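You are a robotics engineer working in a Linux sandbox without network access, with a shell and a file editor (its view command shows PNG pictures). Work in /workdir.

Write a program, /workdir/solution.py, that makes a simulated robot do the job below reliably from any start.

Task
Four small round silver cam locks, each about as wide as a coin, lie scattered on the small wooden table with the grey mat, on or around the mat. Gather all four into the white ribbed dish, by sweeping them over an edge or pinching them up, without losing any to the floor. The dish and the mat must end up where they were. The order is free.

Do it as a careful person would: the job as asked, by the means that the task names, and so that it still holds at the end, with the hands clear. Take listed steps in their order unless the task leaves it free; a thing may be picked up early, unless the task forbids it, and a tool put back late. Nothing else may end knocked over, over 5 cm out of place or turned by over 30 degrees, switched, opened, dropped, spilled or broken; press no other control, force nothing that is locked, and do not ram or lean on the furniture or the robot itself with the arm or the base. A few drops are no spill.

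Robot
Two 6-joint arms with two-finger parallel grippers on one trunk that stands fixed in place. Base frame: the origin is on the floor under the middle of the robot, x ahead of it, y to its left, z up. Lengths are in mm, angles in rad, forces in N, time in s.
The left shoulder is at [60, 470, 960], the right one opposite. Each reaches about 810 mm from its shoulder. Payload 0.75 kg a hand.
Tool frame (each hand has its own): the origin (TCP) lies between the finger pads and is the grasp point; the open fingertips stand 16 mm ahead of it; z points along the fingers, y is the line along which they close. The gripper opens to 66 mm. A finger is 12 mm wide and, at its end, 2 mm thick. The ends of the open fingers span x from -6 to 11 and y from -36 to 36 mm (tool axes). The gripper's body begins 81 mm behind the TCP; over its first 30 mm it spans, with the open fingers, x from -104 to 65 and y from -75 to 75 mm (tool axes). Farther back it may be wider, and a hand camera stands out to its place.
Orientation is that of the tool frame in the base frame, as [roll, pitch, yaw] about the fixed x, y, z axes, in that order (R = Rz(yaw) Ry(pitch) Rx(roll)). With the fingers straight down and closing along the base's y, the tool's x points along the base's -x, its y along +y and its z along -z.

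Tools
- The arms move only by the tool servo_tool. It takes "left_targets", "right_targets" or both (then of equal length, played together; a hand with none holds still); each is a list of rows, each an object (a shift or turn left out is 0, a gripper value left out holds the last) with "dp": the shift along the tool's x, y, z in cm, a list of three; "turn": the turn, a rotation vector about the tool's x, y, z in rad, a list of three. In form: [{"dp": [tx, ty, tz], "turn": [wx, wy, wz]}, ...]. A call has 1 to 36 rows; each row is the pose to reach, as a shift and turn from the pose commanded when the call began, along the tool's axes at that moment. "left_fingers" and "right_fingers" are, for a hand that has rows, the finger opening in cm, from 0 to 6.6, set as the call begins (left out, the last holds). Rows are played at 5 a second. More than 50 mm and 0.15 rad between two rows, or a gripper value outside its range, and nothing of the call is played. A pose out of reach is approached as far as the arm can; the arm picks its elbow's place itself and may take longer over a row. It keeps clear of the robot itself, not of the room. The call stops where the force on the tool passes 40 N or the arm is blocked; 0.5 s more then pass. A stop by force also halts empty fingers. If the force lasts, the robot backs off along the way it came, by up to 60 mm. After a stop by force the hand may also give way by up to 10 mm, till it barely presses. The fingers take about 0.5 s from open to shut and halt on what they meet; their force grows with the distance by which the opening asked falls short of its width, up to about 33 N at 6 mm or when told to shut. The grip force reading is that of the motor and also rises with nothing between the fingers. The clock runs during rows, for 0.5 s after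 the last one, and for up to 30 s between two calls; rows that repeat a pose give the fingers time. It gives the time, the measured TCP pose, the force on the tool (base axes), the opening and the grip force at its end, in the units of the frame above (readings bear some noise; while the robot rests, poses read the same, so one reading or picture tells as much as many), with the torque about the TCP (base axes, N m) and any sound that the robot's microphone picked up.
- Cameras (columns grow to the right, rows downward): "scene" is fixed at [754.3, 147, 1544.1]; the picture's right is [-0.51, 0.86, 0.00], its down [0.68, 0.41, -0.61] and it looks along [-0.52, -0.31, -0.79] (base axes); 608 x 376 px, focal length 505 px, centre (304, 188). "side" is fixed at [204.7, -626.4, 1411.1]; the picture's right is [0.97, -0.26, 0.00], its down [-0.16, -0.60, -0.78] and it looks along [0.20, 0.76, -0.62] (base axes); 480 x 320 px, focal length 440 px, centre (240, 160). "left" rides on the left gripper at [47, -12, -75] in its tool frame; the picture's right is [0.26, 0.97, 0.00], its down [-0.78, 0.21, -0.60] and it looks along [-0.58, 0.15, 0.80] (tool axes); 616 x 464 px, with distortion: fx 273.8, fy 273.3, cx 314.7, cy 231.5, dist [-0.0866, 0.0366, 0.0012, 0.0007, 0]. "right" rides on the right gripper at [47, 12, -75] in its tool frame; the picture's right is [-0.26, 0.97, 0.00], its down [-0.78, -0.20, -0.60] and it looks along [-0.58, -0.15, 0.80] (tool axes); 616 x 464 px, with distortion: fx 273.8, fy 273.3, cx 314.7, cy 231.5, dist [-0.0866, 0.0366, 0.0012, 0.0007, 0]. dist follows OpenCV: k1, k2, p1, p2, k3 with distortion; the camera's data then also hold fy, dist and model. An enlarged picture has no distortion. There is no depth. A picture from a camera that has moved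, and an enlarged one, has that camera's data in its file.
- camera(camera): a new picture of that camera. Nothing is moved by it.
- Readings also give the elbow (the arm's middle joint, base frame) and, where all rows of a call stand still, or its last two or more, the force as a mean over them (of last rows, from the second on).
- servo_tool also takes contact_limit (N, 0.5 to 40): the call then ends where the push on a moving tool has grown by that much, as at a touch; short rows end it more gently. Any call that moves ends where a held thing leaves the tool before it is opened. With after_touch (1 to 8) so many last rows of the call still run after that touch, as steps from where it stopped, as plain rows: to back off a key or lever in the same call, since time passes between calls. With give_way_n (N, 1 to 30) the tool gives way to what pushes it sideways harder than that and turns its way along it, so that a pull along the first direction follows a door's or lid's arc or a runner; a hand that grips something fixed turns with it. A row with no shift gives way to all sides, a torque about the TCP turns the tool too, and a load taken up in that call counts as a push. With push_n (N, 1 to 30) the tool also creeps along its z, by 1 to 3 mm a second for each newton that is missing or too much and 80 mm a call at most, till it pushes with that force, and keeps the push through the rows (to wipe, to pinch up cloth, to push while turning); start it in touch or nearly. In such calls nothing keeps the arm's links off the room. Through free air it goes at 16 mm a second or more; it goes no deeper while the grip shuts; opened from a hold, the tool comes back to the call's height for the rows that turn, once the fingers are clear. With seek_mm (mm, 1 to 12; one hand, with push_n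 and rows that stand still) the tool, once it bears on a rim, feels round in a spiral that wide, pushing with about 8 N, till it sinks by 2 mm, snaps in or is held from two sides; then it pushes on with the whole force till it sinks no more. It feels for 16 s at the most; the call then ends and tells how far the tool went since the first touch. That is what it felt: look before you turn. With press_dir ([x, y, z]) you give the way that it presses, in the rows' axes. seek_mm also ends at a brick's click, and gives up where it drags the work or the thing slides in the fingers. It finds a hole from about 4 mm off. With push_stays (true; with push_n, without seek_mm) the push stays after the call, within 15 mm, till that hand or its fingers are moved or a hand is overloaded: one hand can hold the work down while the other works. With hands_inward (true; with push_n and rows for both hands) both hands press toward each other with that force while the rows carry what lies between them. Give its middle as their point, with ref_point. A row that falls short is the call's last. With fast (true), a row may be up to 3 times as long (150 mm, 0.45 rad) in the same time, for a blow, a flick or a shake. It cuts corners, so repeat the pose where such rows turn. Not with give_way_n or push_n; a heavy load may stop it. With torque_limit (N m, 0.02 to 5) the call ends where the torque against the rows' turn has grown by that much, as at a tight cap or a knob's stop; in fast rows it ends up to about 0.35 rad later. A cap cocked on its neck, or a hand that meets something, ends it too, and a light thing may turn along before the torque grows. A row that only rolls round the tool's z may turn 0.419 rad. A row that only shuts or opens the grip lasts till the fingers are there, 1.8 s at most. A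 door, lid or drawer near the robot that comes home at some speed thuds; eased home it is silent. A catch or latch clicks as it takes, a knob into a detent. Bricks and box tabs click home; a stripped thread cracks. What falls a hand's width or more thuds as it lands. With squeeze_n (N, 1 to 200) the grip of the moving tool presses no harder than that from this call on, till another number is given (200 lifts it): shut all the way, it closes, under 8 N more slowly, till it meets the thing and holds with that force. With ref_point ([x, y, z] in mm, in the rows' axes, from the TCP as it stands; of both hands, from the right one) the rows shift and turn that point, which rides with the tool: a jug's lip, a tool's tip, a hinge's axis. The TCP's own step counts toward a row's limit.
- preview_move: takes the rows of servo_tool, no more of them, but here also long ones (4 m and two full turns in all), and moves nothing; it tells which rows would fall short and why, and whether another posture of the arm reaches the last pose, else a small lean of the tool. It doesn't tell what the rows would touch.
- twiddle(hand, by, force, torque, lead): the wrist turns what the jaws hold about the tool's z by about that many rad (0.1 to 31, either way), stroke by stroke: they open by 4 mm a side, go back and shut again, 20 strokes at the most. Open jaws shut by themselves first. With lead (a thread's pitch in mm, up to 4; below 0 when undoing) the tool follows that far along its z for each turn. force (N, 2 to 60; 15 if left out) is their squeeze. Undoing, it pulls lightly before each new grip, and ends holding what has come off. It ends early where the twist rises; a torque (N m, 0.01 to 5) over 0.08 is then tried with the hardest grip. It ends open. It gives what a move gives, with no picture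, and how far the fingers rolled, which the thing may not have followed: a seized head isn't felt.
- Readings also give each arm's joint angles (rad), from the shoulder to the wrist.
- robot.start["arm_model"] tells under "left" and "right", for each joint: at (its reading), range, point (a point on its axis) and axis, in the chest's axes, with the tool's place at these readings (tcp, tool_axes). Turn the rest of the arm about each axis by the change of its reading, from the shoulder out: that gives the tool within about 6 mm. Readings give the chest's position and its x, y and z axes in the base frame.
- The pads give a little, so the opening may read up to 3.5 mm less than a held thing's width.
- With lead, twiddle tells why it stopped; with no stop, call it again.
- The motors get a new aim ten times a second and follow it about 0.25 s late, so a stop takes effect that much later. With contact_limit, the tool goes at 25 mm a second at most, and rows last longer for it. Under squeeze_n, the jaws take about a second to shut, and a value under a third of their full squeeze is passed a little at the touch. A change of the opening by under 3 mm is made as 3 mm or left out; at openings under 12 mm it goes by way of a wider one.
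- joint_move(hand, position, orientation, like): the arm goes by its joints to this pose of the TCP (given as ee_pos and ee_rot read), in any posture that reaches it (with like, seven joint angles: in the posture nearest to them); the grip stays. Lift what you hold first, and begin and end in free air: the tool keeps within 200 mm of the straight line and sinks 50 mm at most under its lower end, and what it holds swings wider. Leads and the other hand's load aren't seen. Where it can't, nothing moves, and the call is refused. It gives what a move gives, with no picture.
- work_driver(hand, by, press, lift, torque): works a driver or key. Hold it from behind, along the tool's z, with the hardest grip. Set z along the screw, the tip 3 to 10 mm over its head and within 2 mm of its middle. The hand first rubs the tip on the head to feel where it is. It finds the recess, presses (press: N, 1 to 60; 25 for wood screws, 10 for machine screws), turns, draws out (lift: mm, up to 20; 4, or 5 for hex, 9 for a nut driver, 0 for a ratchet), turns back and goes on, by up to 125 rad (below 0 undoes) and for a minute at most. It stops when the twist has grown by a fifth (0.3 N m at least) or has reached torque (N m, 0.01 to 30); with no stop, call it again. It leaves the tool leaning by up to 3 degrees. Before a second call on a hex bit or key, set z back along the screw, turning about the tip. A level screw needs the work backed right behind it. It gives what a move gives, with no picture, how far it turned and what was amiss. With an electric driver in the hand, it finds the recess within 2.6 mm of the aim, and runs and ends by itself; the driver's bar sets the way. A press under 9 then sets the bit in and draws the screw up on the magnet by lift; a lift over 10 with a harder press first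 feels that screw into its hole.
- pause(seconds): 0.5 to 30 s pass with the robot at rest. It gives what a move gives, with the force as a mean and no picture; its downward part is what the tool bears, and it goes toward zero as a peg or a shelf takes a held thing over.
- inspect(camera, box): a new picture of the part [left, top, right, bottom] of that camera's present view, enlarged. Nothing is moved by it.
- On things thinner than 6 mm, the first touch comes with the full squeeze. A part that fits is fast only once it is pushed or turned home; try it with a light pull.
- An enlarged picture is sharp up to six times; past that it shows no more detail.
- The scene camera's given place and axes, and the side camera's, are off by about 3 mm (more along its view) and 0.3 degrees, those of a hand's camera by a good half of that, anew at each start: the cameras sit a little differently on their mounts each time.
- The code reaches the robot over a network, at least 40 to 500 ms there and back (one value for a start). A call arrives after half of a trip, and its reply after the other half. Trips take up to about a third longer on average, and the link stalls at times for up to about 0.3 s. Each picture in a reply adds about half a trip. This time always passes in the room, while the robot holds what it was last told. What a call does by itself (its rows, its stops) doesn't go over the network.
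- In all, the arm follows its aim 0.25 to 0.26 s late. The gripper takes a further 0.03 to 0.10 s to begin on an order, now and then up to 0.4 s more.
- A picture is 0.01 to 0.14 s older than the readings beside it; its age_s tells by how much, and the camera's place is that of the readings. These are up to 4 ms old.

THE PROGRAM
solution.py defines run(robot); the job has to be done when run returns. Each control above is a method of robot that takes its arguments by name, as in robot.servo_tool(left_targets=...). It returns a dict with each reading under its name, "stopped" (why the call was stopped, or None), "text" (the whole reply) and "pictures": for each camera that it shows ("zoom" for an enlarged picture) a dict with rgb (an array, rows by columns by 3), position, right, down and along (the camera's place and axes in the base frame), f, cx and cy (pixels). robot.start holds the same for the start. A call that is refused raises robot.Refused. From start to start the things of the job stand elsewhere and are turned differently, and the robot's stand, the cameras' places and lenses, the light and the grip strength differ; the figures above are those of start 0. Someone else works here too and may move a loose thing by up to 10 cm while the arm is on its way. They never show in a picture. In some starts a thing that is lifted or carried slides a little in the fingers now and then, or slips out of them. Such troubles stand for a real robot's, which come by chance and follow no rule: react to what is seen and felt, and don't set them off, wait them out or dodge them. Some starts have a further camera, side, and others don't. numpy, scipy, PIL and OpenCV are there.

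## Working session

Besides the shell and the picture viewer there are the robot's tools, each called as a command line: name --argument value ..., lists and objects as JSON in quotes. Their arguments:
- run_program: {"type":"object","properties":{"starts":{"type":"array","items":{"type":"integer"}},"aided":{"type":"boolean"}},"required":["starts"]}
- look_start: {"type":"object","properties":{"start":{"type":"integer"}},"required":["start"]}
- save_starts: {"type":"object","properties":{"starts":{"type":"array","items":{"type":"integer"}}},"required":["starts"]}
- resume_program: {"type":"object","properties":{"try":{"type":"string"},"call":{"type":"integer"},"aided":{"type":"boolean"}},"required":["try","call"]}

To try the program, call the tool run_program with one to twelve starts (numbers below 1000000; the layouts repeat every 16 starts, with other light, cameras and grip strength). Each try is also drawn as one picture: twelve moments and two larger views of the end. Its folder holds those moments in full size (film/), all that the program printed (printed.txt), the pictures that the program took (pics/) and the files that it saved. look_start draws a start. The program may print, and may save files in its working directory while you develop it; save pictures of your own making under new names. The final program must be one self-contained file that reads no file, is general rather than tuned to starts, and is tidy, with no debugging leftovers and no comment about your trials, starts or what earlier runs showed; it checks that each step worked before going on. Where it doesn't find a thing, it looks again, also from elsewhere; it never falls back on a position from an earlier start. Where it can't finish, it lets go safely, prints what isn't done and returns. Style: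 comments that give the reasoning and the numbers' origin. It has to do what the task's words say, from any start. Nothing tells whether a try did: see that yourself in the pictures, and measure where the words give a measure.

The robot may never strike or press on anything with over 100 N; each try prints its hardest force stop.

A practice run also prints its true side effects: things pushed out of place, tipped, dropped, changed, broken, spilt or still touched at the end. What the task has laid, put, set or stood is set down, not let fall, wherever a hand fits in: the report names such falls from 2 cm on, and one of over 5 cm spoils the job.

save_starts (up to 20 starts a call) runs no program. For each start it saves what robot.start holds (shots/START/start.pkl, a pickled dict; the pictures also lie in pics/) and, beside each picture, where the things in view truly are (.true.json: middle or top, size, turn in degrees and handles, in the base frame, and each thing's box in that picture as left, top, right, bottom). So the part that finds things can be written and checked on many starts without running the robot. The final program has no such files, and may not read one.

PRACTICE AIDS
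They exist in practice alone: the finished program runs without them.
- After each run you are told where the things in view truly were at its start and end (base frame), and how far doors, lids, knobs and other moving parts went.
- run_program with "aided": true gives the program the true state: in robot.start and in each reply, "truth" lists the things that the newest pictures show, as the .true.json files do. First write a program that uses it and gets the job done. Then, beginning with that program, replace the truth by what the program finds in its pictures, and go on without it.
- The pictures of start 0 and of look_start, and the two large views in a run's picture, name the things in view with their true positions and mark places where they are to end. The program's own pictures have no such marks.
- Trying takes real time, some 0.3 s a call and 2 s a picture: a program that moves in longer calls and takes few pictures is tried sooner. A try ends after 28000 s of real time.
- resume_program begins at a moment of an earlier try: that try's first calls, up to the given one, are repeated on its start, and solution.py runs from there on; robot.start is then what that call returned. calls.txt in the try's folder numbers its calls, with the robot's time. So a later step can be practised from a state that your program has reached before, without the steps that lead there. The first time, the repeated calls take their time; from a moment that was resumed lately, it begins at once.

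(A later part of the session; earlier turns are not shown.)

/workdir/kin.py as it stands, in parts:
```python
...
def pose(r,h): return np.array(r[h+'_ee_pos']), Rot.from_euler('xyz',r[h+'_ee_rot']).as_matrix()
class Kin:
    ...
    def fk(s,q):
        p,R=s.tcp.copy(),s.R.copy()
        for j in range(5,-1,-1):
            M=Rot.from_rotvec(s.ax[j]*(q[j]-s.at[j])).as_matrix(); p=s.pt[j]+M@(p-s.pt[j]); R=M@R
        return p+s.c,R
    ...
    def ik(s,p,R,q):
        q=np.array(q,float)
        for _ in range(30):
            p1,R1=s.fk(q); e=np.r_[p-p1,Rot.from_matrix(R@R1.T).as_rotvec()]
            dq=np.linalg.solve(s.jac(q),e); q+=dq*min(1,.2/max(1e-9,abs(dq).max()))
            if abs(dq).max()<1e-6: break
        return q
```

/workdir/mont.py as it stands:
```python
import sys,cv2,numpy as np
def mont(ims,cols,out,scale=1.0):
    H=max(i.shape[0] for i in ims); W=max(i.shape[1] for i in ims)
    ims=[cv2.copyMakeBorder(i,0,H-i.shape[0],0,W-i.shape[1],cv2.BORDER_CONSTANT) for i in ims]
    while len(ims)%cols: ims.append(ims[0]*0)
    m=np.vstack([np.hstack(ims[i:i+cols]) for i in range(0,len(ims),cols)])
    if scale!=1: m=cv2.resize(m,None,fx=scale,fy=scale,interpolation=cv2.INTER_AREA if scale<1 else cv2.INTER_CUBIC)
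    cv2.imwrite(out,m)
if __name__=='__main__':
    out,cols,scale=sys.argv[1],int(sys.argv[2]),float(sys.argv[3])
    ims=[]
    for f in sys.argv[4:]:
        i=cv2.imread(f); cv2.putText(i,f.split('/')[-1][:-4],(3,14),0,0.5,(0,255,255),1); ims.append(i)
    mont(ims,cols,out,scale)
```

```bash
cd /workdir; cat > an1.py <<'E'
import pickle,sys,numpy as np
from kin import *
np.set_printoptions(suppress=True,linewidth=200)
L=pickle.load(open(sys.argv[1]+'/log.pkl','rb'))
K={h:Kin(L[0][3],h) for h in('left','right')}
for tag,h,c,r in L[1:]:
    if h is None or h+'_ee_pos' not in r: continue
    k=K[h]; q=np.array(r[h+'_joint angles'])[J]; p,R=pose(r,h)
    qc=k.ik(c[0],c[1],q); qm=k.ik(p,R,q)
    e=p-c[0]; az=np.arctan2(p[1]-k.pt[0][1],p[0]-60); d=np.array([np.cos(az),np.sin(az),0]); t=np.array([-d[1],d[0],0]); B=np.array([d,t,[0,0,1]])
    print('%-6s t=%5.1f'%(tag,r['clock']),'z %.1f'%p[2],'e rtz',np.round(B@e,1),'q',np.round(qm[[0,1,2,4]],3),'dq mrad',np.round((qm-qc)*1e3).astype(int),'fkerr',np.round(np.linalg.norm(k.fk(q)[0]-p),1),'F',np.round(B@r[h+'_force'],1),r['stopped'] or '')
E
python3 an1.py runs/003_start13
```

```text
go     t=  2.2 z 948.9 e rtz [-4.2  1.7  3.9] q [0.702 0.55  1.163 1.169] dq mrad [  2 -17  16   3   3   1] fkerr 0.7 F [-21.4   0.7  -2.8] 
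go     t=  3.2 z 912.6 e rtz [1.5 1.4 7.6] q [0.701 0.588 1.225 1.054] dq mrad [  1 -11  -4   6   1  -3] fkerr 0.6 F [4.2 0.2 6.2] 
pause  t=  6.7 z 910.5 e rtz [0.8 1.5 5.5] q [0.7   0.588 1.23  1.05 ] dq mrad [  0 -10   1   7  -3  -6] fkerr 0.7 F [1.1 0.2 5.9] 
z-1    t=  7.5 z 907.5 e rtz [1.9 1.5 8.5] q [0.701 0.593 1.232 1.039] dq mrad [  1 -11  -7   7   3  -4] fkerr 0.8 F [ 5.1 -0.4  6.1] 
z-1    t=  8.3 z 902.0 e rtz [1.  1.5 9. ] q [0.701 0.595 1.248 1.022] dq mrad [  1 -16  -1   7   1  -5] fkerr 0.6 F [4.8 0.5 6.4] 
z-1    t=  9.1 z 896.2 e rtz [2.2 1.4 9.2] q [0.7   0.606 1.25  1.01 ] dq mrad [  0 -12  -9   7   5  -5] fkerr 0.8 F [ 4.3 -0.9  6.5] 
z+1    t=  9.8 z 895.3 e rtz [0.7 1.4 2.3] q [0.7   0.606 1.251 1.016] dq mrad [ 0 -5  1  7 -4 -5] fkerr 0.5 F [-12.2   1.3  -0.3] 
z+1    t= 10.6 z 894.7 e rtz [-2.3  1.2 -4.3] q [0.7   0.607 1.249 1.033] dq mrad [ 0  2 10  6 -3 -4] fkerr 0.4 F [-13.1   0.   -4. ] 
z+1    t= 11.4 z 897.2 e rtz [-2.7  1.3 -7.8] q [0.7   0.606 1.241 1.047] dq mrad [ 0  7 12  7 -6 -5] fkerr 0.2 F [-13.5   1.6  -5.5] 
z+1    t= 12.2 z 900.8 e rtz [ -2.3   1.1 -10.2] q [0.7   0.605 1.229 1.063] dq mrad [ 0 12 11  7 -6 -5] fkerr 0.4 F [-9.6  1.2 -5. ] 
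z+1    t= 12.9 z 904.0 e rtz [ -2.6   1.1 -13. ] q [0.7   0.605 1.217 1.081] dq mrad [ 0 17 10  7 -5 -5] fkerr 0.7 F [-7.7  0.6 -7.3] 
z+1    t= 13.7 z 907.2 e rtz [ -3.2   0.7 -15.8] q [0.699 0.605 1.206 1.1  ] dq mrad [-1 22 11  7 -3 -6] fkerr 0.7 F [-5.9 -0.2 -7.6] 
z+1    t= 14.5 z 912.7 e rtz [ -2.2   1.  -16.3] q [0.7   0.604 1.189 1.118] dq mrad [ 0 26  6  7 -2 -5] fkerr 0.3 F [-5.6  1.2 -8.5] 
z+1    t= 15.3 z 916.0 e rtz [ -2.6   0.7 -19. ] q [0.699 0.603 1.178 1.134] dq mrad [-1 29  8  7 -3 -5] fkerr 0.8 F [-2.   0.8 -8.8] 
z+1    t= 16.1 z 920.1 e rtz [ -2.8   0.7 -20.9] q [0.699 0.6   1.169 1.148] dq mrad [-1 30 12  7 -6 -5] fkerr 0.6 F [-2.  -0.  -8.8] 
z-1    t= 16.8 z 921.1 e rtz [ -1.8   0.7 -13.9] q [0.699 0.601 1.165 1.147] dq mrad [-1 27 -4  7 11 -5] fkerr 0.6 F [ 6.2  0.4 -4.3] 
z-1    t= 17.6 z 921.2 e rtz [ 1.   0.7 -7.8] q [0.699 0.6   1.168 1.13 ] dq mrad [ -1  22 -15   7  11  -5] fkerr 0.8 F [21.4  0.8  2.4] 
z-1    t= 18.4 z 916.9 e rtz [ 0.7  0.6 -6.1] q [0.699 0.6   1.185 1.109] dq mrad [ -1  17 -11   7   7  -6] fkerr 0.9 F [19.4  0.4  2.2] 
z-1    t= 19.2 z 914.5 e rtz [ 1.5  0.7 -2.5] q [0.699 0.599 1.196 1.091] dq mrad [ -1  11 -11   7   5  -6] fkerr 0.9 F [14.5  0.6  3.3] 
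z-1    t= 19.9 z 913.0 e rtz [2.7 0.5 2. ] q [0.699 0.601 1.198 1.08 ] dq mrad [ -1   8 -20   7  11  -6] fkerr 1.0 F [11.3 -0.5  4.4] 
z-1    t= 20.7 z 908.3 e rtz [1.6 0.7 3.3] q [0.699 0.599 1.217 1.061] dq mrad [ -1   1 -12   7   8  -6] fkerr 0.6 F [11.  -0.1  4.1] 
z-1    t= 21.5 z 904.8 e rtz [2.2 0.7 5.8] q [0.699 0.6   1.229 1.041] dq mrad [ -1  -5 -10   7   5  -6] fkerr 0.5 F [ 7.5 -0.4  6. ] 
z-1    t= 22.3 z 900.9 e rtz [1.9 1.  7.9] q [0.7   0.601 1.242 1.025] dq mrad [  0 -10  -7   7   4  -6] fkerr 0.4 F [4.7 0.1 6.5] 
z-1    t= 23.1 z 895.7 e rtz [2.1 0.9 8.7] q [0.699 0.606 1.251 1.008] dq mrad [ -1 -11  -7   7   4  -6] fkerr 0.7 F [ 4.4 -0.2  6.6] 
r-1    t= 23.8 z 894.2 e rtz [  0.5   0.8 -10.8] q [0.699 0.605 1.254 1.034] dq mrad [-1 20  0  7 -8 -6] fkerr 0.6 F [10.2  0.7 -2.6] 
r-1    t= 24.6 z 889.5 e rtz [ -0.3   0.7 -15.5] q [0.699 0.603 1.271 1.035] dq mrad [-1 33 -9  7  4 -6] fkerr 0.5 F [24.9  0.6 -1.4] 
r-1    t= 25.4 z 890.3 e rtz [  0.4   0.9 -14.7] q [0.699 0.589 1.292 1.025] dq mrad [ -1  34 -12   7   4  -6] fkerr 0.6 F [23.9  0.5 -0.9] 
r-1    t= 26.2 z 890.4 e rtz [  1.1   0.7 -14.6] q [0.699 0.578 1.312 1.016] dq mrad [ -1  36 -16   7   5  -6] fkerr 0.6 F [24.2 -0.4 -1.4] 
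r+1    t= 26.9 z 891.8 e rtz [ -2.4   0.7 -13.2] q [0.699 0.576 1.311 1.016] dq mrad [-1 20  7  7 -4 -6] fkerr 0.6 F [-7.4  0.9 -6.7] 
r+1    t= 27.7 z 899.7 e rtz [-1.6  0.7 -5.3] q [0.699 0.576 1.285 1.03 ] dq mrad [-1  7  5  7 -1 -6] fkerr 0.6 F [-13.4   0.9  -4.7] 
r+1    t= 28.5 z 905.9 e rtz [-1.8  0.5  0.9] q [0.699 0.576 1.265 1.039] dq mrad [-1 -8 10  7 -3 -7] fkerr 0.7 F [-20.2   1.1  -1.8] 
r+1    t= 29.3 z 909.5 e rtz [-1.2  0.4  4.5] q [0.699 0.586 1.236 1.053] dq mrad [ -1 -12   7   6   0  -6] fkerr 0.3 F [-22.6  -0.9  -2.3] 
r+1    t= 30.1 z 909.0 e rtz [-1.   0.8  4. ] q [0.7   0.603 1.209 1.063] dq mrad [  0 -11   6   6  -1  -5] fkerr 0.7 F [-22.4  -0.8  -2.9] 
t-1    t= 30.8 z 909.0 e rtz [-0.2  1.5  4. ] q [0.693 0.606 1.204 1.066] dq mrad [ 1 -8  1  5  2 -3] fkerr 0.2 F [-23.    1.2  -4. ] 
t-1    t= 31.6 z 908.5 e rtz [-0.2  2.5  3.5] q [0.687 0.606 1.205 1.064] dq mrad [ 3 -7  2  5  0 -1] fkerr 0.7 F [-10.8   0.7   0.1] 
t-1    t= 32.4 z 908.6 e rtz [-0.2  2.7  3.6] q [0.68  0.606 1.204 1.065] dq mrad [ 3 -8  2  5  0 -1] fkerr 0.5 F [-12.8   0.8  -1.7] 
t-1    t= 33.2 z 908.6 e rtz [-0.1  2.6  3.6] q [0.672 0.607 1.202 1.066] dq mrad [ 3 -7  1  5  1 -1] fkerr 0.4 F [-12.3   0.9   0.6] 
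t-1    t= 34.0 z 908.4 e rtz [-0.1  2.5  3.4] q [0.663 0.608 1.202 1.066] dq mrad [ 2 -7  2  9  1 -4] fkerr 0.3 F [-13.7   1.   -0.1] 
t-1    t= 34.7 z 908.5 e rtz [-0.3  2.1  3.5] q [0.654 0.608 1.202 1.066] dq mrad [ 1 -8  2  9  1 -5] fkerr 0.5 F [-14.4   0.8  -0.3] 
t+1    t= 35.5 z 908.5 e rtz [-0.1 -1.4  3.5] q [0.656 0.608 1.202 1.066] dq mrad [ -5  -7   1  10   1 -10] fkerr 1.3 F [-5.1  0.1  2.2] 
t+1    t= 36.3 z 908.5 e rtz [ 0.1 -1.1  3.5] q [0.664 0.608 1.201 1.066] dq mrad [-5 -6  0 11  1 -8] fkerr 0.4 F [-1.3 -0.5  2.9] 
t+1    t= 37.1 z 908.4 e rtz [0.  0.  3.4] q [0.673 0.608 1.203 1.065] dq mrad [-3 -6  1 11  1 -8] fkerr 0.4 F [-3.6 -1.1  1.4] 
t+1    t= 37.9 z 908.4 e rtz [ 0.  -0.1  3.4] q [0.681 0.607 1.203 1.065] dq mrad [-3 -6  1 10  1 -7] fkerr 1.0 F [-2.8 -0.8  1.3] 
t+1    t= 38.6 z 908.0 e rtz [ 0.2 -0.4  3. ] q [0.689 0.608 1.203 1.064] dq mrad [-4 -6  1 10  0 -8] fkerr 0.7 F [-2.9 -0.8  1.9] 
t+1    t= 39.4 z 908.2 e rtz [ 0.1 -0.3  3.2] q [0.697 0.607 1.204 1.064] dq mrad [-3 -6  1 10  0 -8] fkerr 0.8 F [ 0.5 -0.3  4.8] 
t+1    t= 40.2 z 907.9 e rtz [ 0.2 -0.3  2.9] q [0.705 0.609 1.201 1.067] dq mrad [-3 -4 -2  8  3 -7] fkerr 0.5 F [-5.3 -0.6  0.5] 
up5    t= 43.5 z 944.1 e rtz [ -2.3  -0.1 -20.9] q [0.705 0.603 1.083 1.232] dq mrad [-3 28 16  8 -7 -7] fkerr 0.4 F [-2.   0.5 -9.4] 
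dn5    t= 46.6 z 911.8 e rtz [ 1.2 -0.2  6.8] q [0.705 0.605 1.197 1.069] dq mrad [-3 -9 -6  8  5 -6] fkerr 0.7 F [ 7.7 -0.7  4.9] 
up12   t= 48.4 z 945.8 e rtz [ -2.3   0.  -19.2] q [0.705 0.602 1.078 1.237] dq mrad [-3 27 12  8 -2 -7] fkerr 0.5 F [-1.9 -0.8 -9.9] 
dn12   t= 50.2 z 915.1 e rtz [ 2.4  0.2 10.1] q [0.706 0.604 1.188 1.075] dq mrad [ -2 -10 -15   8  10  -7] fkerr 0.6 F [ 5.1 -0.5  5.5] 
up25   t= 51.4 z 945.8 e rtz [ -1.5   0.9 -19.2] q [0.706 0.601 1.081 1.229] dq mrad [ -1  26  15   9 -10  -6] fkerr 0.1 F [-2.8 -0.6 -9.4] 
dn25   t= 52.6 z 914.7 e rtz [2.6 0.8 9.7] q [0.707 0.604 1.19  1.071] dq mrad [ -1 -10 -13   8   7  -5] fkerr 0.3 F [4.2 0.5 5.7] 
up45   t= 53.8 z 947.0 e rtz [ -1.    0.6 -18. ] q [0.706 0.603 1.074 1.236] dq mrad [-2 28  7  8 -3 -6] fkerr 0.4 F [-4.9 -0.8 -7.7] 
dn45   t= 54.7 z 913.0 e rtz [2.7 1.6 8. ] q [0.709 0.608 1.188 1.071] dq mrad [  1  -6 -14   7   7  -2] fkerr 0.4 F [ 3.7 -1.2  6.2] 
go     t= 56.3 z 947.6 e rtz [-1.8  3.   2.6] q [0.703 0.71  0.953 0.962] dq mrad [ 3 -5 -1  6 12 -2] fkerr 0.3 F [-24.5   1.   -3.1] 
go     t= 57.3 z 916.0 e rtz [ 1.3  2.7 11. ] q [0.702 0.732 1.024 0.852] dq mrad [  2 -11 -14  10  14  -6] fkerr 0.5 F [5.2 1.1 6. ] 
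pause  t= 60.9 z 914.0 e rtz [1.  2.6 9. ] q [0.702 0.734 1.027 0.85 ] dq mrad [  2  -9 -11   7  12  -2] fkerr 0.4 F [1.8 0.1 5.4] 
z-1    t= 61.6 z 909.2 e rtz [ 1.7  2.5 10.2] q [0.702 0.74  1.033 0.836] dq mrad [  2  -9 -15   9  13  -4] fkerr 0.6 F [5.3 0.4 6.3] 
z-1    t= 62.4 z 902.3 e rtz [1.4 2.5 9.3] q [0.702 0.745 1.047 0.816] dq mrad [  2 -10 -10   9  10  -4] fkerr 0.3 F [5.3 0.4 5.6] 
z-1    t= 63.2 z 896.4 e rtz [1.4 2.4 9.4] q [0.702 0.751 1.057 0.801] dq mrad [  2 -11  -9   9   9  -5] fkerr 0.4 F [ 5.5 -0.   6.9] 
z+1    t= 64.0 z 895.4 e rtz [-0.5  2.3  2.4] q [0.702 0.749 1.06  0.808] dq mrad [ 2 -6  3  9  2 -6] fkerr 0.4 F [-10.4   0.9  -0.7] 
z+1    t= 64.7 z 895.7 e rtz [-1.8  2.3 -3.3] q [0.702 0.75  1.054 0.823] dq mrad [ 2  1  7  9  1 -6] fkerr 0.6 F [-20.1  -0.   -2.7] 
z+1    t= 65.5 z 896.8 e rtz [-2.9  1.2 -8.2] q [0.7   0.749 1.05  0.836] dq mrad [ 0  6 12 10 -2 -9] fkerr 0.3 F [-16.7   0.4  -4.2] 
z+1    t= 66.3 z 902.3 e rtz [-1.7  1.3 -8.7] q [0.7   0.749 1.031 0.854] dq mrad [ 0 11  4 10  0 -7] fkerr 0.3 F [-16.5   0.3  -4.8] 
z+1    t= 67.1 z 902.8 e rtz [ -3.2   1.4 -14.2] q [0.7   0.748 1.027 0.869] dq mrad [ 0 16 11 10 -1 -8] fkerr 0.3 F [-11.7   0.7  -6.3] 
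z+1    t= 67.9 z 905.9 e rtz [ -3.4   1.3 -17.1] q [0.7   0.748 1.017 0.884] dq mrad [ 0 19 13 10 -3 -8] fkerr 0.8 F [-8.5  0.1 -6.5] 
z+1    t= 68.7 z 909.1 e rtz [ -3.4   1.2 -19.9] q [0.7   0.748 1.003 0.902] dq mrad [ 0 24 12 10 -1 -8] fkerr 0.6 F [-7.  -0.1 -7.5] 
z+1    t= 69.4 z 912.0 e rtz [ -3.7   1.  -23. ] q [0.699 0.747 0.993 0.917] dq mrad [-1 27 16 10 -4 -8] fkerr 0.6 F [-4.5  0.4 -7.7] 
z+1    t= 70.2 z 919.7 e rtz [ -2.3   1.2 -21.3] q [0.699 0.747 0.969 0.939] dq mrad [-1 30  6  9  1 -7] fkerr 0.6 F [-5.3  0.1 -9. ] 
z-1    t= 71.0 z 920.9 e rtz [ -0.6   1.2 -14.1] q [0.7   0.746 0.969 0.93 ] dq mrad [ 0 26 -9  8  9 -5] fkerr 0.6 F [25.4 -0.6  1. ] 
z-1    t= 71.8 z 919.1 e rtz [ 0.3  1.1 -9.9] q [0.7   0.746 0.979 0.913] dq mrad [  0  21 -12   8   9  -5] fkerr 1.3 F [23.8  0.1  2.8] 
z-1    t= 72.5 z 916.1 e rtz [ 0.4  0.9 -6.9] q [0.699 0.746 0.989 0.899] dq mrad [ -1  18 -14   9  12  -7] fkerr 0.8 F [20.6 -0.1  2.6] 
z-1    t= 73.3 z 913.3 e rtz [ 0.8  1.1 -3.7] q [0.699 0.747 0.999 0.883] dq mrad [ -1  14 -17  11  13  -8] fkerr 0.5 F [17.4 -0.5  3.3] 
z-1    t= 74.1 z 909.8 e rtz [ 0.9  1.1 -1.2] q [0.7   0.747 1.012 0.867] dq mrad [  0   9 -15   9  13  -6] fkerr 1.0 F [16.1 -0.2  4.7] 
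z-1    t= 74.9 z 905.8 e rtz [0.4 1.1 0.8] q [0.7   0.747 1.028 0.848] dq mrad [  0   3 -10   9  10  -6] fkerr 0.6 F [14.3 -2.   3.6] 
z-1    t= 75.7 z 902.1 e rtz [0.4 1.1 3.1] q [0.7   0.747 1.04  0.831] dq mrad [ 0 -1 -8  9  9 -6] fkerr 0.4 F [12.6 -0.2  3.9] 
z-1    t= 76.5 z 902.8 e rtz [2.1 1.2 9.8] q [0.7   0.747 1.041 0.82 ] dq mrad [  0  -7 -16   8  13  -4] fkerr 0.3 F [ 6.2 -1.2  6.6] 
z-1    t= 77.2 z 896.8 e rtz [2.5 1.2 9.8] q [0.7   0.755 1.048 0.806] dq mrad [  0  -6 -18   8  14  -4] fkerr 0.9 F [5.9 0.3 6.2] 
r-1    t= 78.0 z 892.2 e rtz [  1.1   1.1 -12.8] q [0.7   0.753 1.057 0.824] dq mrad [  0  27 -12   9   0  -6] fkerr 0.9 F [21.7 -0.2 -2.7] 
r-1    t= 78.8 z 885.0 e rtz [ -0.5   1.1 -20. ] q [0.7   0.748 1.086 0.817] dq mrad [  0  39 -13   9   7  -6] fkerr 0.4 F [28.1  0.3 -2.4] 
r-1    t= 79.6 z 885.8 e rtz [ -0.7   1.1 -19.2] q [0.7   0.732 1.113 0.809] dq mrad [  0  38 -15   9  12  -6] fkerr 0.4 F [29.2  0.  -3.4] 
r-1    t= 80.4 z 887.0 e rtz [ -0.6   1.2 -18. ] q [0.7   0.714 1.141 0.797] dq mrad [  0  36 -15   9  12  -6] fkerr 0.3 F [27.7  0.5 -2.3] 
r+1    t= 81.3 z 892.5 e rtz [ -2.1   1.1 -12.5] q [0.7   0.713 1.127 0.803] dq mrad [ 0 19  0  9  6 -6] fkerr 0.5 F [-11.2  -1.4  -6.8] 
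r+1    t= 82.0 z 903.5 e rtz [-0.5  0.9 -1.5] q [0.699 0.714 1.094 0.819] dq mrad [-1  4 -5  9  8 -7] fkerr 0.8 F [-21.    0.4  -2.9] 
r+1    t= 82.8 z 909.4 e rtz [-0.5  0.9  4.4] q [0.699 0.718 1.07  0.827] dq mrad [-1 -8  1  9  4 -6] fkerr 0.6 F [-25.7   0.1  -2.1] 
r+1    t= 83.6 z 909.9 e rtz [-1.9  1.   4.9] q [0.7   0.73  1.046 0.842] dq mrad [  0 -13   8   9   4  -6] fkerr 1.3 F [-26.5   0.4  -1.9] 
r+1    t= 84.4 z 909.9 e rtz [-1.2  1.2  4.9] q [0.7   0.75  1.009 0.859] dq mrad [  0 -10   3   9   6  -5] fkerr 0.4 F [-27.3  -0.2  -3.6] 
t-1    t= 85.1 z 909.3 e rtz [-0.4  2.   4.3] q [0.694 0.753 1.006 0.856] dq mrad [ 1 -8  1  8  4 -4] fkerr 1.1 F [-18.8   1.   -0.4] 
t-1    t= 85.9 z 909.5 e rtz [-0.4  2.7  4.5] q [0.688 0.753 1.005 0.857] dq mrad [ 3 -8  0  7  4 -2] fkerr 0.8 F [-22.3  -0.1  -1.2] 
t-1    t= 86.7 z 909.5 e rtz [-0.2  2.4  4.5] q [0.68  0.754 1.004 0.858] dq mrad [ 2 -7 -1  7  5 -2] fkerr 0.5 F [-25.5   0.3  -1.8] 
t-1    t= 87.5 z 909.4 e rtz [-0.4  2.3  4.4] q [0.672 0.755 1.001 0.862] dq mrad [ 1 -6 -3 10  8 -5] fkerr 0.3 F [-25.2   1.8  -2. ] 
t-1    t= 88.3 z 909.3 e rtz [-0.3  2.4  4.3] q [0.665 0.755 1.002 0.859] dq mrad [ 2 -7  0  7  4 -2] fkerr 0.8 F [-6.1  0.7  2.2] 
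t-1    t= 89.0 z 909.2 e rtz [-0.8  2.   4.2] q [0.657 0.754 1.005 0.858] dq mrad [ 1 -9  4  8  2 -4] fkerr 0.8 F [-8.3  0.4  2.5] 
t+1    t= 89.8 z 909.1 e rtz [-0.6 -1.7  4.1] q [0.658 0.754 1.005 0.857] dq mrad [ -6  -8   2  13   3 -12] fkerr 0.5 F [-11.5  -0.9   1.2] 
t+1    t= 90.6 z 909.4 e rtz [-0.1 -1.8  4.4] q [0.664 0.755 1.001 0.859] dq mrad [ -6  -6  -2  15   6 -13] fkerr 0.7 F [-22.8   0.3  -0.2] 
t+1    t= 91.4 z 909.2 e rtz [ 0.  -1.6  4.2] q [0.672 0.756 1.002 0.859] dq mrad [ -6  -6  -3  14   5 -13] fkerr 0.5 F [-1.9 -0.3  3.2] 
t+1    t= 92.1 z 908.9 e rtz [-0.2 -1.8  3.9] q [0.679 0.756 1.002 0.86 ] dq mrad [ -6  -5  -3  15   7 -14] fkerr 0.2 F [-4.1 -1.2  1.5] 
t+1    t= 92.9 z 908.9 e rtz [ 0.2 -1.9  3.9] q [0.686 0.757 0.999 0.862] dq mrad [ -6  -3  -7  15   9 -14] fkerr 0.4 F [-4.1 -0.5  2.8] 
t+1    t= 93.7 z 908.7 e rtz [-0.2 -2.5  3.7] q [0.692 0.755 1.003 0.859] dq mrad [ -8  -5  -3  15   6 -15] fkerr 0.2 F [-22.4  -0.3  -1. ] 
t+1    t= 94.5 z 908.8 e rtz [ 0.  -1.1  3.8] q [0.703 0.756 1.001 0.86 ] dq mrad [ -5  -4  -5  12   7 -11] fkerr 0.2 F [-21.4   0.   -1.4] 
up5    t= 97.5 z 947.3 e rtz [ -1.7  -0.2 -17.7] q [0.705 0.754 0.865 1.034] dq mrad [-3 25  3  9  6 -7] fkerr 0.6 F [-8.5  0.8 -7.9] 
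dn5    t=100.5 z 908.7 e rtz [-0.1 -0.2  3.7] q [0.705 0.756 1.002 0.859] dq mrad [-3 -5 -3 10  7 -9] fkerr 0.6 F [10.  -0.5  5.1] 
up12   t=102.1 z 947.5 e rtz [ -1.8   0.  -17.5] q [0.705 0.752 0.869 1.03 ] dq mrad [-2 22  8  9  2 -6] fkerr 0.4 F [-9.   0.8 -8.7] 
dn12   t=103.6 z 915.3 e rtz [ 2.4  0.4 10.3] q [0.706 0.756 0.983 0.87 ] dq mrad [ -2  -5 -23   9  17  -7] fkerr 0.5 F [ 5.  -1.5  6.2] 
up25   t=104.8 z 951.5 e rtz [  0.2   0.6 -13.5] q [0.706 0.753 0.856 1.032] dq mrad [-2 23 -5 10  4 -7] fkerr 0.8 F [-12.   -0.4  -7.7] 
dn25   t=106.0 z 914.7 e rtz [2.3 0.5 9.7] q [0.706 0.755 0.987 0.865] dq mrad [ -1  -6 -18   9  13  -7] fkerr 0.9 F [ 5.3 -0.1  5.3] 
up45   t=107.0 z 946.8 e rtz [ -1.3   0.6 -18.2] q [0.706 0.752 0.87  1.026] dq mrad [-1 23  9  8 -3 -5] fkerr 0.8 F [-9.7  0.  -7.5] 
dn45   t=107.9 z 911.1 e rtz [1.5 0.6 6.1] q [0.706 0.756 0.995 0.859] dq mrad [ -1  -4 -10   9   6  -7] fkerr 0.9 F [ 5.5 -0.5  5.9] 
```

```bash
cd /workdir; cat > solution.py <<'E'
import numpy as np, pickle, time
from scipy.spatial.transform import Rotation as Rot
LOG=[]
def pose(r,h): return np.array(r[h+'_ee_pos']), Rot.from_euler('xyz',r[h+'_ee_rot']).as_matrix()
def orient(az,tilt):
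    d=np.array([np.cos(az),np.sin(az),0]); up=np.array([0,0,1.])
    z=np.sin(tilt)*d-np.cos(tilt)*up; y=np.cross(up,d); x=np.cross(y,z)
    return np.column_stack([x,y,z])
def run(robot):
    cmd={h:pose(robot.start,h) for h in('left','right')}
    home=dict(cmd)
    LOG.append(('start',None,None,robot.start))
    def rows_to(h,p,R,step=25):
        p0,R0=cmd[h]
        dp=R0.T@(np.array(p)-p0); w=Rot.from_matrix(R0.T@R).as_rotvec()
        n=int(max(1,np.ceil(np.linalg.norm(dp)/step),np.ceil(np.linalg.norm(w)/0.1)))
        return [{'dp':list(dp*k/n/10),'turn':list(w*k/n)} for k in range(1,n+1)]
    def move(tag,h,p,R,fing=None,step=25,hold=0,**kw):
        rows=rows_to(h,p,R,step)
        rows+=rows[-1:]*hold
        a={h+'_targets':rows}
        if fing is not None: a[h+'_fingers']=fing
        r=robot.servo_tool(**a,**kw)
        cmd[h]=(np.array(p,float),R)
        LOG.append((tag,h,cmd[h],r))
        if r['stopped']: print(tag,r['text']); cmd[h]=pose(r,h)
        return r
    def pic(h):
        LOG.append(('pic',h,cmd[h],robot.camera(camera=h)))
    T=robot.start['truth']
    locks=np.array(sorted([o['centre'] for o in T if o['name']=='cam lock']))
    up=np.array([0,0,1.]); C=locks.mean(0)
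    for h,S in(('right',np.array([60,-470.,0])),('left',np.array([60,470.,0]))):
        v=C-S; az=np.arctan2(v[1],v[0]); rad=np.hypot(*v[:2])
        d=np.array([np.cos(az),np.sin(az),0]); t=np.array([-d[1],d[0],0])
        for (dr,dt,z,tilt) in((-90,0,980,0),(-70,0,930,10),(-50,20,900,20),(-50,-20,900,20),(-40,0,880,30),(-90,0,880,20),(-60,0,920,25)):
            r=min(rad+dr,585+200*np.sin(np.radians(tilt))-(z-880)*.2)
            P=S+r*d+dt*t+z*up; v=P-S
            move('go',h,P,orient(np.arctan2(v[1],v[0]),np.radians(tilt)),fing=6.6,hold=2); pic(h)
        R=orient(az,np.radians(20))
        for r in (640,655,665,670,674,670,665,655,640):
            P=S+r*d+up*880
            if r==674: print(robot.preview_move(**{h+'_targets':rows_to(h,P+20*d,R)})['text'])
            move('r%d'%r,h,P,R)
        move('up',h,P+80*up-50*d,R)
        move('home',h,*home[h])
    pickle.dump(LOG,open('log.pkl','wb'))
E
```

```text
(no output)
```

run_program --starts '[13,17,35]' --aided true

```text
start 13: the program ran to its end; ended at 49 s after 52 calls; force stops 1, the hardest at 40 N; side effects: none; picture: runs/004_start13/film.png
truly, at the start (base frame, mm): cam lock middle [590.0, 24.0, 794.0], turned -90.0 degrees; ramekin middle [520.0, -96.0, 803.0], turned 0.0 degrees; cam lock middle [550.0, 84.0, 794.0], turned -90.0 degrees; cam lock middle [500.0, 24.0, 794.0], turned -90.0 degrees; cam lock middle [460.0, 84.0, 794.0], turned -90.0 degrees; heatproof iron mat middle [550.0, 64.0, 784.0], turned -90.0 degrees; lift platform middle [579.0, -6.0, 760.0], slid to -0.0 (shut 0.0, open 500.0)
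truly, at the end (base frame, mm): cam lock middle [590.0, 24.0, 794.0], turned -90.0 degrees; ramekin middle [520.0, -96.0, 803.0], turned 0.0 degrees; cam lock middle [550.0, 84.0, 794.0], turned -90.0 degrees; cam lock middle [500.0, 24.0, 794.0], turned -90.0 degrees; cam lock middle [460.0, 84.0, 794.0], turned -90.0 degrees; heatproof iron mat middle [550.0, 64.0, 784.0], turned -90.0 degrees; lift platform middle [579.0, -6.0, 760.0], slid to -0.0 (shut 0.0, open 500.0)
truly, parts that move: lift platform slides from 0 (shut) to 500 (open) mm: -0 at the start, -0 to -0 on the way, -0 at the end; cabinet lift crank turns from 0 (shut) to 360 (open) degrees: -0 at the start, -0 to -0 on the way, -0 at the end
right hand would fall short: row 1 (row 1: the arm is stretched; short by 24.0 mm and 0.0 rad; no clear posture reaches the last pose from here; it does with the tool turned by [0.384, -0.349, 0.0] rad about the base axes)
r665 clock: 18.9
left_ee_pos: [324.6, 141.5, 1060.5]
left_ee_rot: [3.131, -0.007, 3.14]
left_force: [-4.0, 5.4, -5.0]
left_ft_torque: [-0.31, -0.2, 0.0]
left_width: 66.1
left_grip_force: 0.0
left_joint angles: [0.892, 0.227, 0.0, 1.274, 0.0, 1.655, 0.89]
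left_elbow: [139.0, 371.9, 1239.0]
right_ee_pos: [493.8, 16.3, 855.2]
right_ee_rot: [3.14, 0.313, -2.3]
right_force: [15.7, 18.4, 3.0]
right_ft_torque: [-0.27, 0.31, -0.02]
right_width: 66.1
right_grip_force: 0.1
right_joint angles: [0.841, 1.054, 0.0, 0.552, 0.002, 1.222, 0.0]
right_elbow: [253.0, -253.9, 1056.1]
right joints allow a turn about the tool's z of: [2.967, -2.967]
chest position: [-0.1, -0.0, 960.0]
chest axes: [[1.0, 0.0, 0.0], [0.0, 1.0, 0.0], [0.0, 0.0, 1.0]]
stops so far: 1, the hardest at 40 N
stopped in row 1 (right hand): the force on the tool passed its limit at 40 N (the readings are from after the stop); the commanded pose is now the measured one
left hand would fall short: row 1 (row 1: the arm is stretched; short by 24.0 mm and 0.0 rad; no clear posture reaches the last pose from here; it does with the tool turned by [-0.349, -0.384, 0.0] rad about the base axes)

start 17: the program ran to its end; ended at 53 s after 52 calls; force stops 0; side effects: none; picture: runs/004_start17/film.png
truly, at the start (base frame, mm): cam lock middle [590.0, -36.0, 794.0], turned -90.0 degrees; ramekin middle [520.0, -156.0, 803.0], turned 0.0 degrees; cam lock middle [550.0, 24.0, 794.0], turned -90.0 degrees; cam lock middle [500.0, -36.0, 794.0], turned -90.0 degrees; cam lock middle [460.0, 24.0, 794.0], turned -90.0 degrees; heatproof iron mat middle [550.0, 4.0, 784.0], turned -90.0 degrees; lift platform middle [579.0, -66.0, 760.0], slid to -0.0 (shut 0.0, open 500.0)
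truly, at the end (base frame, mm): cam lock middle [590.0, -36.0, 794.0], turned -90.0 degrees; ramekin middle [520.0, -156.0, 803.0], turned 0.0 degrees; cam lock middle [550.0, 24.0, 794.0], turned -90.0 degrees; cam lock middle [500.0, -36.0, 794.0], turned -90.0 degrees; cam lock middle [460.0, 24.0, 794.0], turned -90.0 degrees; heatproof iron mat middle [550.0, 4.0, 784.0], turned -90.0 degrees; lift platform middle [579.0, -66.0, 760.0], slid to -0.0 (shut 0.0, open 500.0)
truly, parts that move: lift platform slides from 0 (shut) to 500 (open) mm: -0 at the start, -0 to -0 on the way, -0 at the end; cabinet lift crank turns from 0 (shut) to 360 (open) degrees: -0 at the start, -0 to -0 on the way, -0 at the end
right hand would fall short: row 1 (row 1: the arm is stretched; short by 24.0 mm and 0.0 rad; no clear posture reaches the last pose from here; it does with the tool turned by [0.524, 0.0, 0.087] rad about the base axes)
left hand would fall short: row 1 (row 1: the arm is stretched; short by 24.0 mm and 0.0 rad; no clear posture reaches the last pose from here; it does with the tool turned by [-0.367, -0.367, 0.0] rad about the base axes)

start 35: the program ran to its end; ended at 52 s after 52 calls; force stops 1, the hardest at 40 N; side effects: none; picture: runs/004_start35/film.png
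truly, at the start (base frame, mm): cam lock middle [590.0, 10.0, 794.0], turned -90.0 degrees; ramekin middle [520.0, -110.0, 803.0], turned 0.0 degrees; cam lock middle [550.0, 70.0, 794.0], turned -90.0 degrees; cam lock middle [500.0, 10.0, 794.0], turned -90.0 degrees; cam lock middle [460.0, 70.0, 794.0], turned -90.0 degrees; heatproof iron mat middle [550.0, 50.0, 784.0], turned -90.0 degrees; lift platform middle [579.0, -20.0, 760.0], slid to -0.0 (shut 0.0, open 500.0)
truly, at the end (base frame, mm): cam lock middle [590.0, 10.0, 794.0], turned -90.0 degrees; ramekin middle [520.0, -110.0, 803.0], turned 0.0 degrees; cam lock middle [550.0, 70.0, 794.0], turned -90.0 degrees; cam lock middle [500.0, 10.0, 794.0], turned -90.0 degrees; cam lock middle [460.0, 70.0, 794.0], turned -90.0 degrees; heatproof iron mat middle [550.0, 50.0, 784.0], turned -90.0 degrees; lift platform middle [579.0, -20.0, 760.0], slid to -0.0 (shut 0.0, open 500.0)
truly, parts that move: lift platform slides from 0 (shut) to 500 (open) mm: -0 at the start, -0 to -0 on the way, -0 at the end; cabinet lift crank turns from 0 (shut) to 360 (open) degrees: -0 at the start, -0 to -0 on the way, -0 at the end
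right hand would fall short: row 1 (row 1: the arm is stretched; short by 24.0 mm and 0.0 rad; no clear posture reaches the last pose from here; it does with the tool turned by [0.384, -0.349, 0.0] rad about the base axes)
left hand would fall short: row 1 (row 1: the arm is stretched; short by 24.0 mm and 0.0 rad; no clear posture reaches the last pose from here; it does with the tool turned by [-0.349, -0.384, 0.0] rad about the base axes)
r665 clock: 46.0
left_ee_pos: [537.7, 27.8, 854.9]
left_ee_rot: [-3.14, 0.309, 2.4]
left_force: [-14.5, 14.1, -2.7]
left_ft_torque: [-0.28, -0.1, -0.04]
left_width: 66.1
left_grip_force: 0.0
left_joint angles: [0.747, 1.058, 0.0, 0.548, 0.0, 1.229, 0.003]
left_elbow: [272.9, 273.0, 1056.0]
right_ee_pos: [324.5, -133.7, 1050.4]
right_ee_rot: [-3.12, -0.014, -3.135]
right_force: [-2.2, -3.1, -2.2]
right_ft_torque: [0.19, -0.03, 0.0]
right_width: 66.1
right_grip_force: 0.0
right_joint angles: [0.904, 0.255, 0.0, 1.267, 0.0, 1.646, 0.897]
right_elbow: [142.1, -365.1, 1235.0]
left joints allow a turn about the tool's z of: [2.967, -2.967]
chest position: [0.1, 0.2, 960.2]
chest axes: [[1.0, 0.0, 0.0], [0.0, 1.0, 0.0], [0.0, 0.0, 1.0]]
stops so far: 1, the hardest at 40 N
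stopped in row 1 (left hand): the force on the tool passed its limit at 40 N (the readings are from after the stop); the commanded pose is now the measured one
```

```bash
cd /workdir; python3 an1.py runs/004_start13 | cut -c1-150; python3 an1.py runs/004_start17 | grep ^r| cut -c1-150;  python3 mont.py v/a.png 4 0.75 runs/004_start13/pics/0*_right.png runs/004_start13/pics/0*_left.png
```

```text
go     t=  2.8 z 982.0 e rtz [-1.5  0.3  2. ] q [0.845 0.959 0.279 1.903] dq mrad [  0 -86 165   0 -81  -3] fkerr 0.3 F [-15.7   0.7  -2. ] 
go     t=  4.5 z 910.8 e rtz [ -0.6   0.6 -19.2] q [0.846 0.981 0.486 1.533] dq mrad [  1  39 -15   0   7  -3] fkerr 0.9 F [36.4 -0.9  4. ] 
go     t=  6.2 z 899.4 e rtz [ 0.1  1.3 -0.6] q [0.879 0.984 0.551 1.264] dq mrad [  3   9 -17  -2  13   3] fkerr 1.0 F [19.7 -1.2  5.2] 
go     t=  7.7 z 889.2 e rtz [ -1.8   2.7 -10.8] q [0.818 0.985 0.579 1.246] dq mrad [ 4 11 11  2 -5  0] fkerr 0.6 F [14.   0.7 -0.2] 
go     t=  9.2 z 859.0 e rtz [ -0.7  -2.7 -21. ] q [0.84  0.91  0.866 0.882] dq mrad [ -5  49 -36   3  26  -3] fkerr 0.7 F [34.5 -1.2 -2.6] 
go     t= 10.8 z 861.9 e rtz [ -0.1  -2.6 -18.1] q [0.84  0.801 1.02  1.   ] dq mrad [ -5  39 -18   2   7  -3] fkerr 0.2 F [20.8 -1.1 -4.7] 
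go     t= 12.3 z 923.4 e rtz [-0.8 -2.3  3.4] q [0.84  0.798 0.848 1.061] dq mrad [-5 -6 -1  5  7 -4] fkerr 0.6 F [-31.1   0.1  -3.9] 
r640   t= 13.7 z 882.5 e rtz [-0.9 -2.   2.5] q [0.841 0.897 0.777 1.115] dq mrad [ -4 -12  16   4  -9  -3] fkerr 0.3 F [-32.4  -0.2  -3.3] 
r655   t= 14.4 z 882.3 e rtz [-0.5 -2.1  2.3] q [0.841 1.012 0.554 1.225] dq mrad [-4 -8  9  4 -3 -2] fkerr 0.5 F [-32.2  -1.2  -3.2] 
r665   t= 15.2 z 885.6 e rtz [-0.9 -1.9  5.6] q [0.841 1.129 0.314 1.341] dq mrad [ -4 -33  49   4 -25  -2] fkerr 0.3 F [-19.5  -1.2  -0.9] 
r670   t= 16.0 z 883.6 e rtz [-6.2 -1.9  3.6] q [0.841 1.144 0.289 1.356] dq mrad [-4 -3 -8  4  8 -1] fkerr 0.7 F [-19.3  -0.3   0.4] 
r674   t= 16.8 z 883.6 e rtz [-9.8 -1.8  3.6] q [0.841 1.159 0.259 1.371] dq mrad [ -4  -1 -15   4  12  -1] fkerr 0.6 F [-15.2  -0.2   1.6] 
r670   t= 17.6 z 855.2 e rtz [-13.5  -1.9 -24.8] q [0.841 1.121 0.42  1.292] dq mrad [  -4 -163  398    4 -196   -2] fkerr 0.6 F [33.9  0.1 -1.5] 
r665   t= 18.9 z 855.2 e rtz [-13.3  -1.7 -24.8] q [0.842 1.056 0.549 1.224] dq mrad [  -3  -65  203    2 -102    0] fkerr 0.9 F [24.2  0.5  3. ] stop
r655   t= 19.9 z 863.2 e rtz [ -2.9  -1.6 -16.8] q [0.842 1.05  0.537 1.238] dq mrad [-3 29 -8  1 10  2] fkerr 0.7 F [-7.9 -0.2 -8. ] 
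r640   t= 20.7 z 866.4 e rtz [  0.   -1.3 -13.6] q [0.842 0.95  0.722 1.15 ] dq mrad [ -3  41 -39   3  26   1] fkerr 0.9 F [36.2  0.4 -0.6] 
up     t= 22.1 z 948.2 e rtz [  1.2  -1.2 -11.8] q [0.842 0.642 1.021 1.146] dq mrad [-3 23 -4  3 -3  1] fkerr 0.5 F [26.8  0.1  1.1] 
home   t= 24.7 z 1004.4 e rtz [ 2.7 -1.4 -7.8] q [0.929 0.424 1.163 1.576] dq mrad [-1 17  0 -5 -9 -1] fkerr 0.7 F [24.4 -0.9  2.4] 
go     t= 27.2 z 982.6 e rtz [-1.1 -1.3  2.6] q [0.732 0.669 0.821 1.647] dq mrad [  2 -11  11   2  -5   2] fkerr 0.4 F [-27.3  -0.7  -7.8] 
go     t= 28.9 z 913.8 e rtz [ -2.4  -1.7 -16.2] q [0.732 0.648 1.095 1.261] dq mrad [ 3 30 -2  1  8  3] fkerr 0.9 F [27.1  1.4  1. ] 
go     t= 30.4 z 881.0 e rtz [ -1.8  -3.8 -19. ] q [0.7   0.634 1.26  0.929] dq mrad [ 5 34 -1  6 -2 -2] fkerr 0.2 F [24.1 -0.7 -1.8] 
go     t= 32.0 z 881.5 e rtz [ -1.8   1.3 -18.5] q [0.761 0.633 1.261 0.929] dq mrad [-3 33  0  3 -3  2] fkerr 1.0 F [-3.6  0.9 -8.1] 
go     t= 33.5 z 862.9 e rtz [ -1.4  -3.8 -17.1] q [0.737 0.606 1.427 0.618] dq mrad [ 7 34 -9 -4  7  6] fkerr 0.7 F [21.9 -0.1 -4.2] 
go     t= 35.0 z 866.8 e rtz [ -0.1  -1.2 -13.2] q [0.73  0.522 1.513 0.779] dq mrad [ 0 29 -7  8 -1 -9] fkerr 0.2 F [18.3 -0.8 -5.8] 
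go     t= 36.6 z 908.0 e rtz [ -0.9   0.1 -12. ] q [0.73  0.52  1.388 0.826] dq mrad [ 0 25 -9 -3 12  2] fkerr 0.4 F [-6.1  1.3 -7.1] 
r640   t= 38.1 z 883.2 e rtz [-1.7  0.5  3.2] q [0.729 0.897 0.773 1.124] dq mrad [ -1 -12  12   0   0   0] fkerr 1.0 F [-28.7   1.3  -1.9] 
r655   t= 38.9 z 882.3 e rtz [-0.7  0.6  2.3] q [0.729 1.017 0.544 1.235] dq mrad [-1 -3 -2  1  7 -1] fkerr 1.6 F [-31.5   0.8  -2.4] 
r665   t= 39.7 z 885.5 e rtz [-0.5  0.4  5.5] q [0.729 1.14  0.293 1.352] dq mrad [ -1 -51  85   0 -43  -2] fkerr 0.6 F [-15.9   1.3   0.1] 
r670   t= 40.5 z 876.9 e rtz [-8.4  0.5 -3.1] q [0.729 1.156 0.284 1.368] dq mrad [ -1   9 -13   0  19  -3] fkerr 0.9 F [-13.4  -0.    0.8] 
r674   t= 41.5 z 882.4 e rtz [-8.5  0.5  2.4] q [0.729 1.165 0.252 1.367] dq mrad [ -1 -15  18   2 -12  -3] fkerr 0.9 F [ 2.1 -0.   2.2] 
r670   t= 42.3 z 855.2 e rtz [-11.    0.4 -24.8] q [0.729 1.145 0.374 1.31 ] dq mrad [-1 36 -1  1  0 -3] fkerr 0.7 F [28.9  1.1 -2.8] 
r665   t= 43.1 z 858.5 e rtz [ -9.6  -0.  -21.5] q [0.73  1.078 0.498 1.246] dq mrad [   0 -102  268   -1 -138    1] fkerr 0.6 F [35.2 -0.7 -1.2] 
r655   t= 43.9 z 857.7 e rtz [ -9.2   0.1 -22.3] q [0.729 1.002 0.649 1.176] dq mrad [ -1 -18 103   2 -52  -1] fkerr 0.9 F [36.4  0.2 -2.1] 
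r640   t= 44.8 z 858.9 e rtz [-10.4  -0.2 -21.1] q [0.729 0.897 0.848 1.078] dq mrad [  0 -12  87   2 -45  -1] fkerr 0.4 F [32.3 -0.7 -2.6] 
up     t= 46.1 z 941.7 e rtz [ -5.8  -0.5 -18.3] q [0.73  0.619 1.082 1.113] dq mrad [  0   0  57   2 -36   0] fkerr 0.2 F [23.5  0.3  0.4] 
home   t= 48.5 z 1052.6 e rtz [-4.3  1.4 -7.4] q [0.89  0.212 1.32  1.626] dq mrad [ -1 -13  43  -4 -25  -3] fkerr 0.7 F [18.7  0.9  3.3] 
r640   t= 14.2 z 917.8 e rtz [-25.1  -0.5  37.8] q [0.783 0.917 0.594 1.424] dq mrad [  -1    8 -167    2  300   -3] fkerr 1.0 F [-31.2  -0.7  -5.8] 
r655   t= 15.1 z 914.4 e rtz [-28.6  -0.6  34.4] q [0.783 1.085 0.274 1.58 ] dq mrad [  -1   65 -271    0  353   -2] fkerr 0.4 F [-14.9   0.5  -1. ] 
r665   t= 16.0 z 916.2 e rtz [-37.4  -0.4  36.2] q [0.784 1.102 0.236 1.597] dq mrad [  -1 -173  199    0  115   -2] fkerr 0.8 F [-1.1 -0.5  3.2] 
r670   t= 16.9 z 916.0 e rtz [-42.4  -0.3  36. ] q [0.784 1.099 0.243 1.592] dq mrad [  0 -83  16   0 209  -2] fkerr 0.5 F [-2.6 -0.6  3.5] 
r674   t= 18.1 z 910.0 e rtz [-46.4  -0.1  30. ] q [0.784 1.126 0.208 1.61 ] dq mrad [  0 -67  -1   1 218  -2] fkerr 0.5 F [1.6 0.4 2.7] 
r670   t= 19.0 z 886.2 e rtz [-48.5  -0.    6.2] q [0.784 1.076 0.382 1.527] dq mrad [  0 -24 -11   0 226  -1] fkerr 0.9 F [32.6 -0.5 -0.2] 
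r665   t= 19.9 z 891.8 e rtz [-47.5  -0.1  11.8] q [0.784 0.999 0.517 1.457] dq mrad [   0 -200  327    0   53   -1] fkerr 0.3 F [39.3 -0.2  1.5] 
r655   t= 21.3 z 877.2 e rtz [-49.2   0.2  -2.8] q [0.784 0.944 0.668 1.387] dq mrad [  0 -76 123   2 160  -2] fkerr 0.6 F [37.8  0.5 -0.4] 
r640   t= 22.2 z 880.9 e rtz [-48.3   0.5   0.9] q [0.784 0.854 0.829 1.316] dq mrad [  0 -55  69   2 193  -1] fkerr 0.6 F [34.4 -0.1 -0.3] 
r640   t= 41.4 z 881.8 e rtz [-0.7 -1.3  1.8] q [0.799 0.903 0.766 1.124] dq mrad [ 2 -5  4  1  1 -4] fkerr 0.4 F [-29.6   0.2  -3. ] 
r655   t= 42.3 z 881.8 e rtz [-0.4 -1.1  1.8] q [0.799 1.019 0.542 1.235] dq mrad [ 1  0 -6  1  8 -4] fkerr 0.5 F [-31.9   0.6  -3.2] 
r665   t= 43.1 z 881.6 e rtz [-2.2 -1.   1.6] q [0.798 1.136 0.312 1.348] dq mrad [   1 -101  198    3  -95   -7] fkerr 0.2 F [-12.    0.2   1.6] 
r670   t= 44.0 z 881.5 e rtz [-7.1 -1.   1.5] q [0.798 1.139 0.304 1.352] dq mrad [ 1 -8  7  3  3 -7] fkerr 0.0 F [-9.3 -0.2  1.1] 
r674   t= 45.1 z 882.0 e rtz [-10.2  -1.2   2. ] q [0.798 1.162 0.257 1.374] dq mrad [  1  -1 -12   3  12  -7] fkerr 0.4 F [-14.1  -0.2   0.5] 
r670   t= 46.2 z 857.3 e rtz [-13.   -1.3 -22.7] q [0.799 1.115 0.426 1.288] dq mrad [   1 -170  407    1 -201   -6] fkerr 0.4 F [34.3  0.3 -1.8] 
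r665   t= 47.0 z 858.1 e rtz [-13.1  -1.1 -21.9] q [0.798 1.057 0.538 1.234] dq mrad [   1 -237  541    2 -267   -5] fkerr 0.5 F [36.8  0.4 -1.5] 
r655   t= 47.9 z 858.9 e rtz [-12.7  -0.9 -21.1] q [0.798 0.978 0.691 1.16 ] dq mrad [  1 -41 143   1 -67  -4] fkerr 0.1 F [35.3 -0.2 -0.3] 
r640   t= 48.8 z 860.5 e rtz [-11.4  -0.9 -19.5] q [0.798 0.893 0.85  1.083] dq mrad [  1 -16  89   2 -40  -6] fkerr 0.1 F [32.2 -0.1 -1.8] 
```

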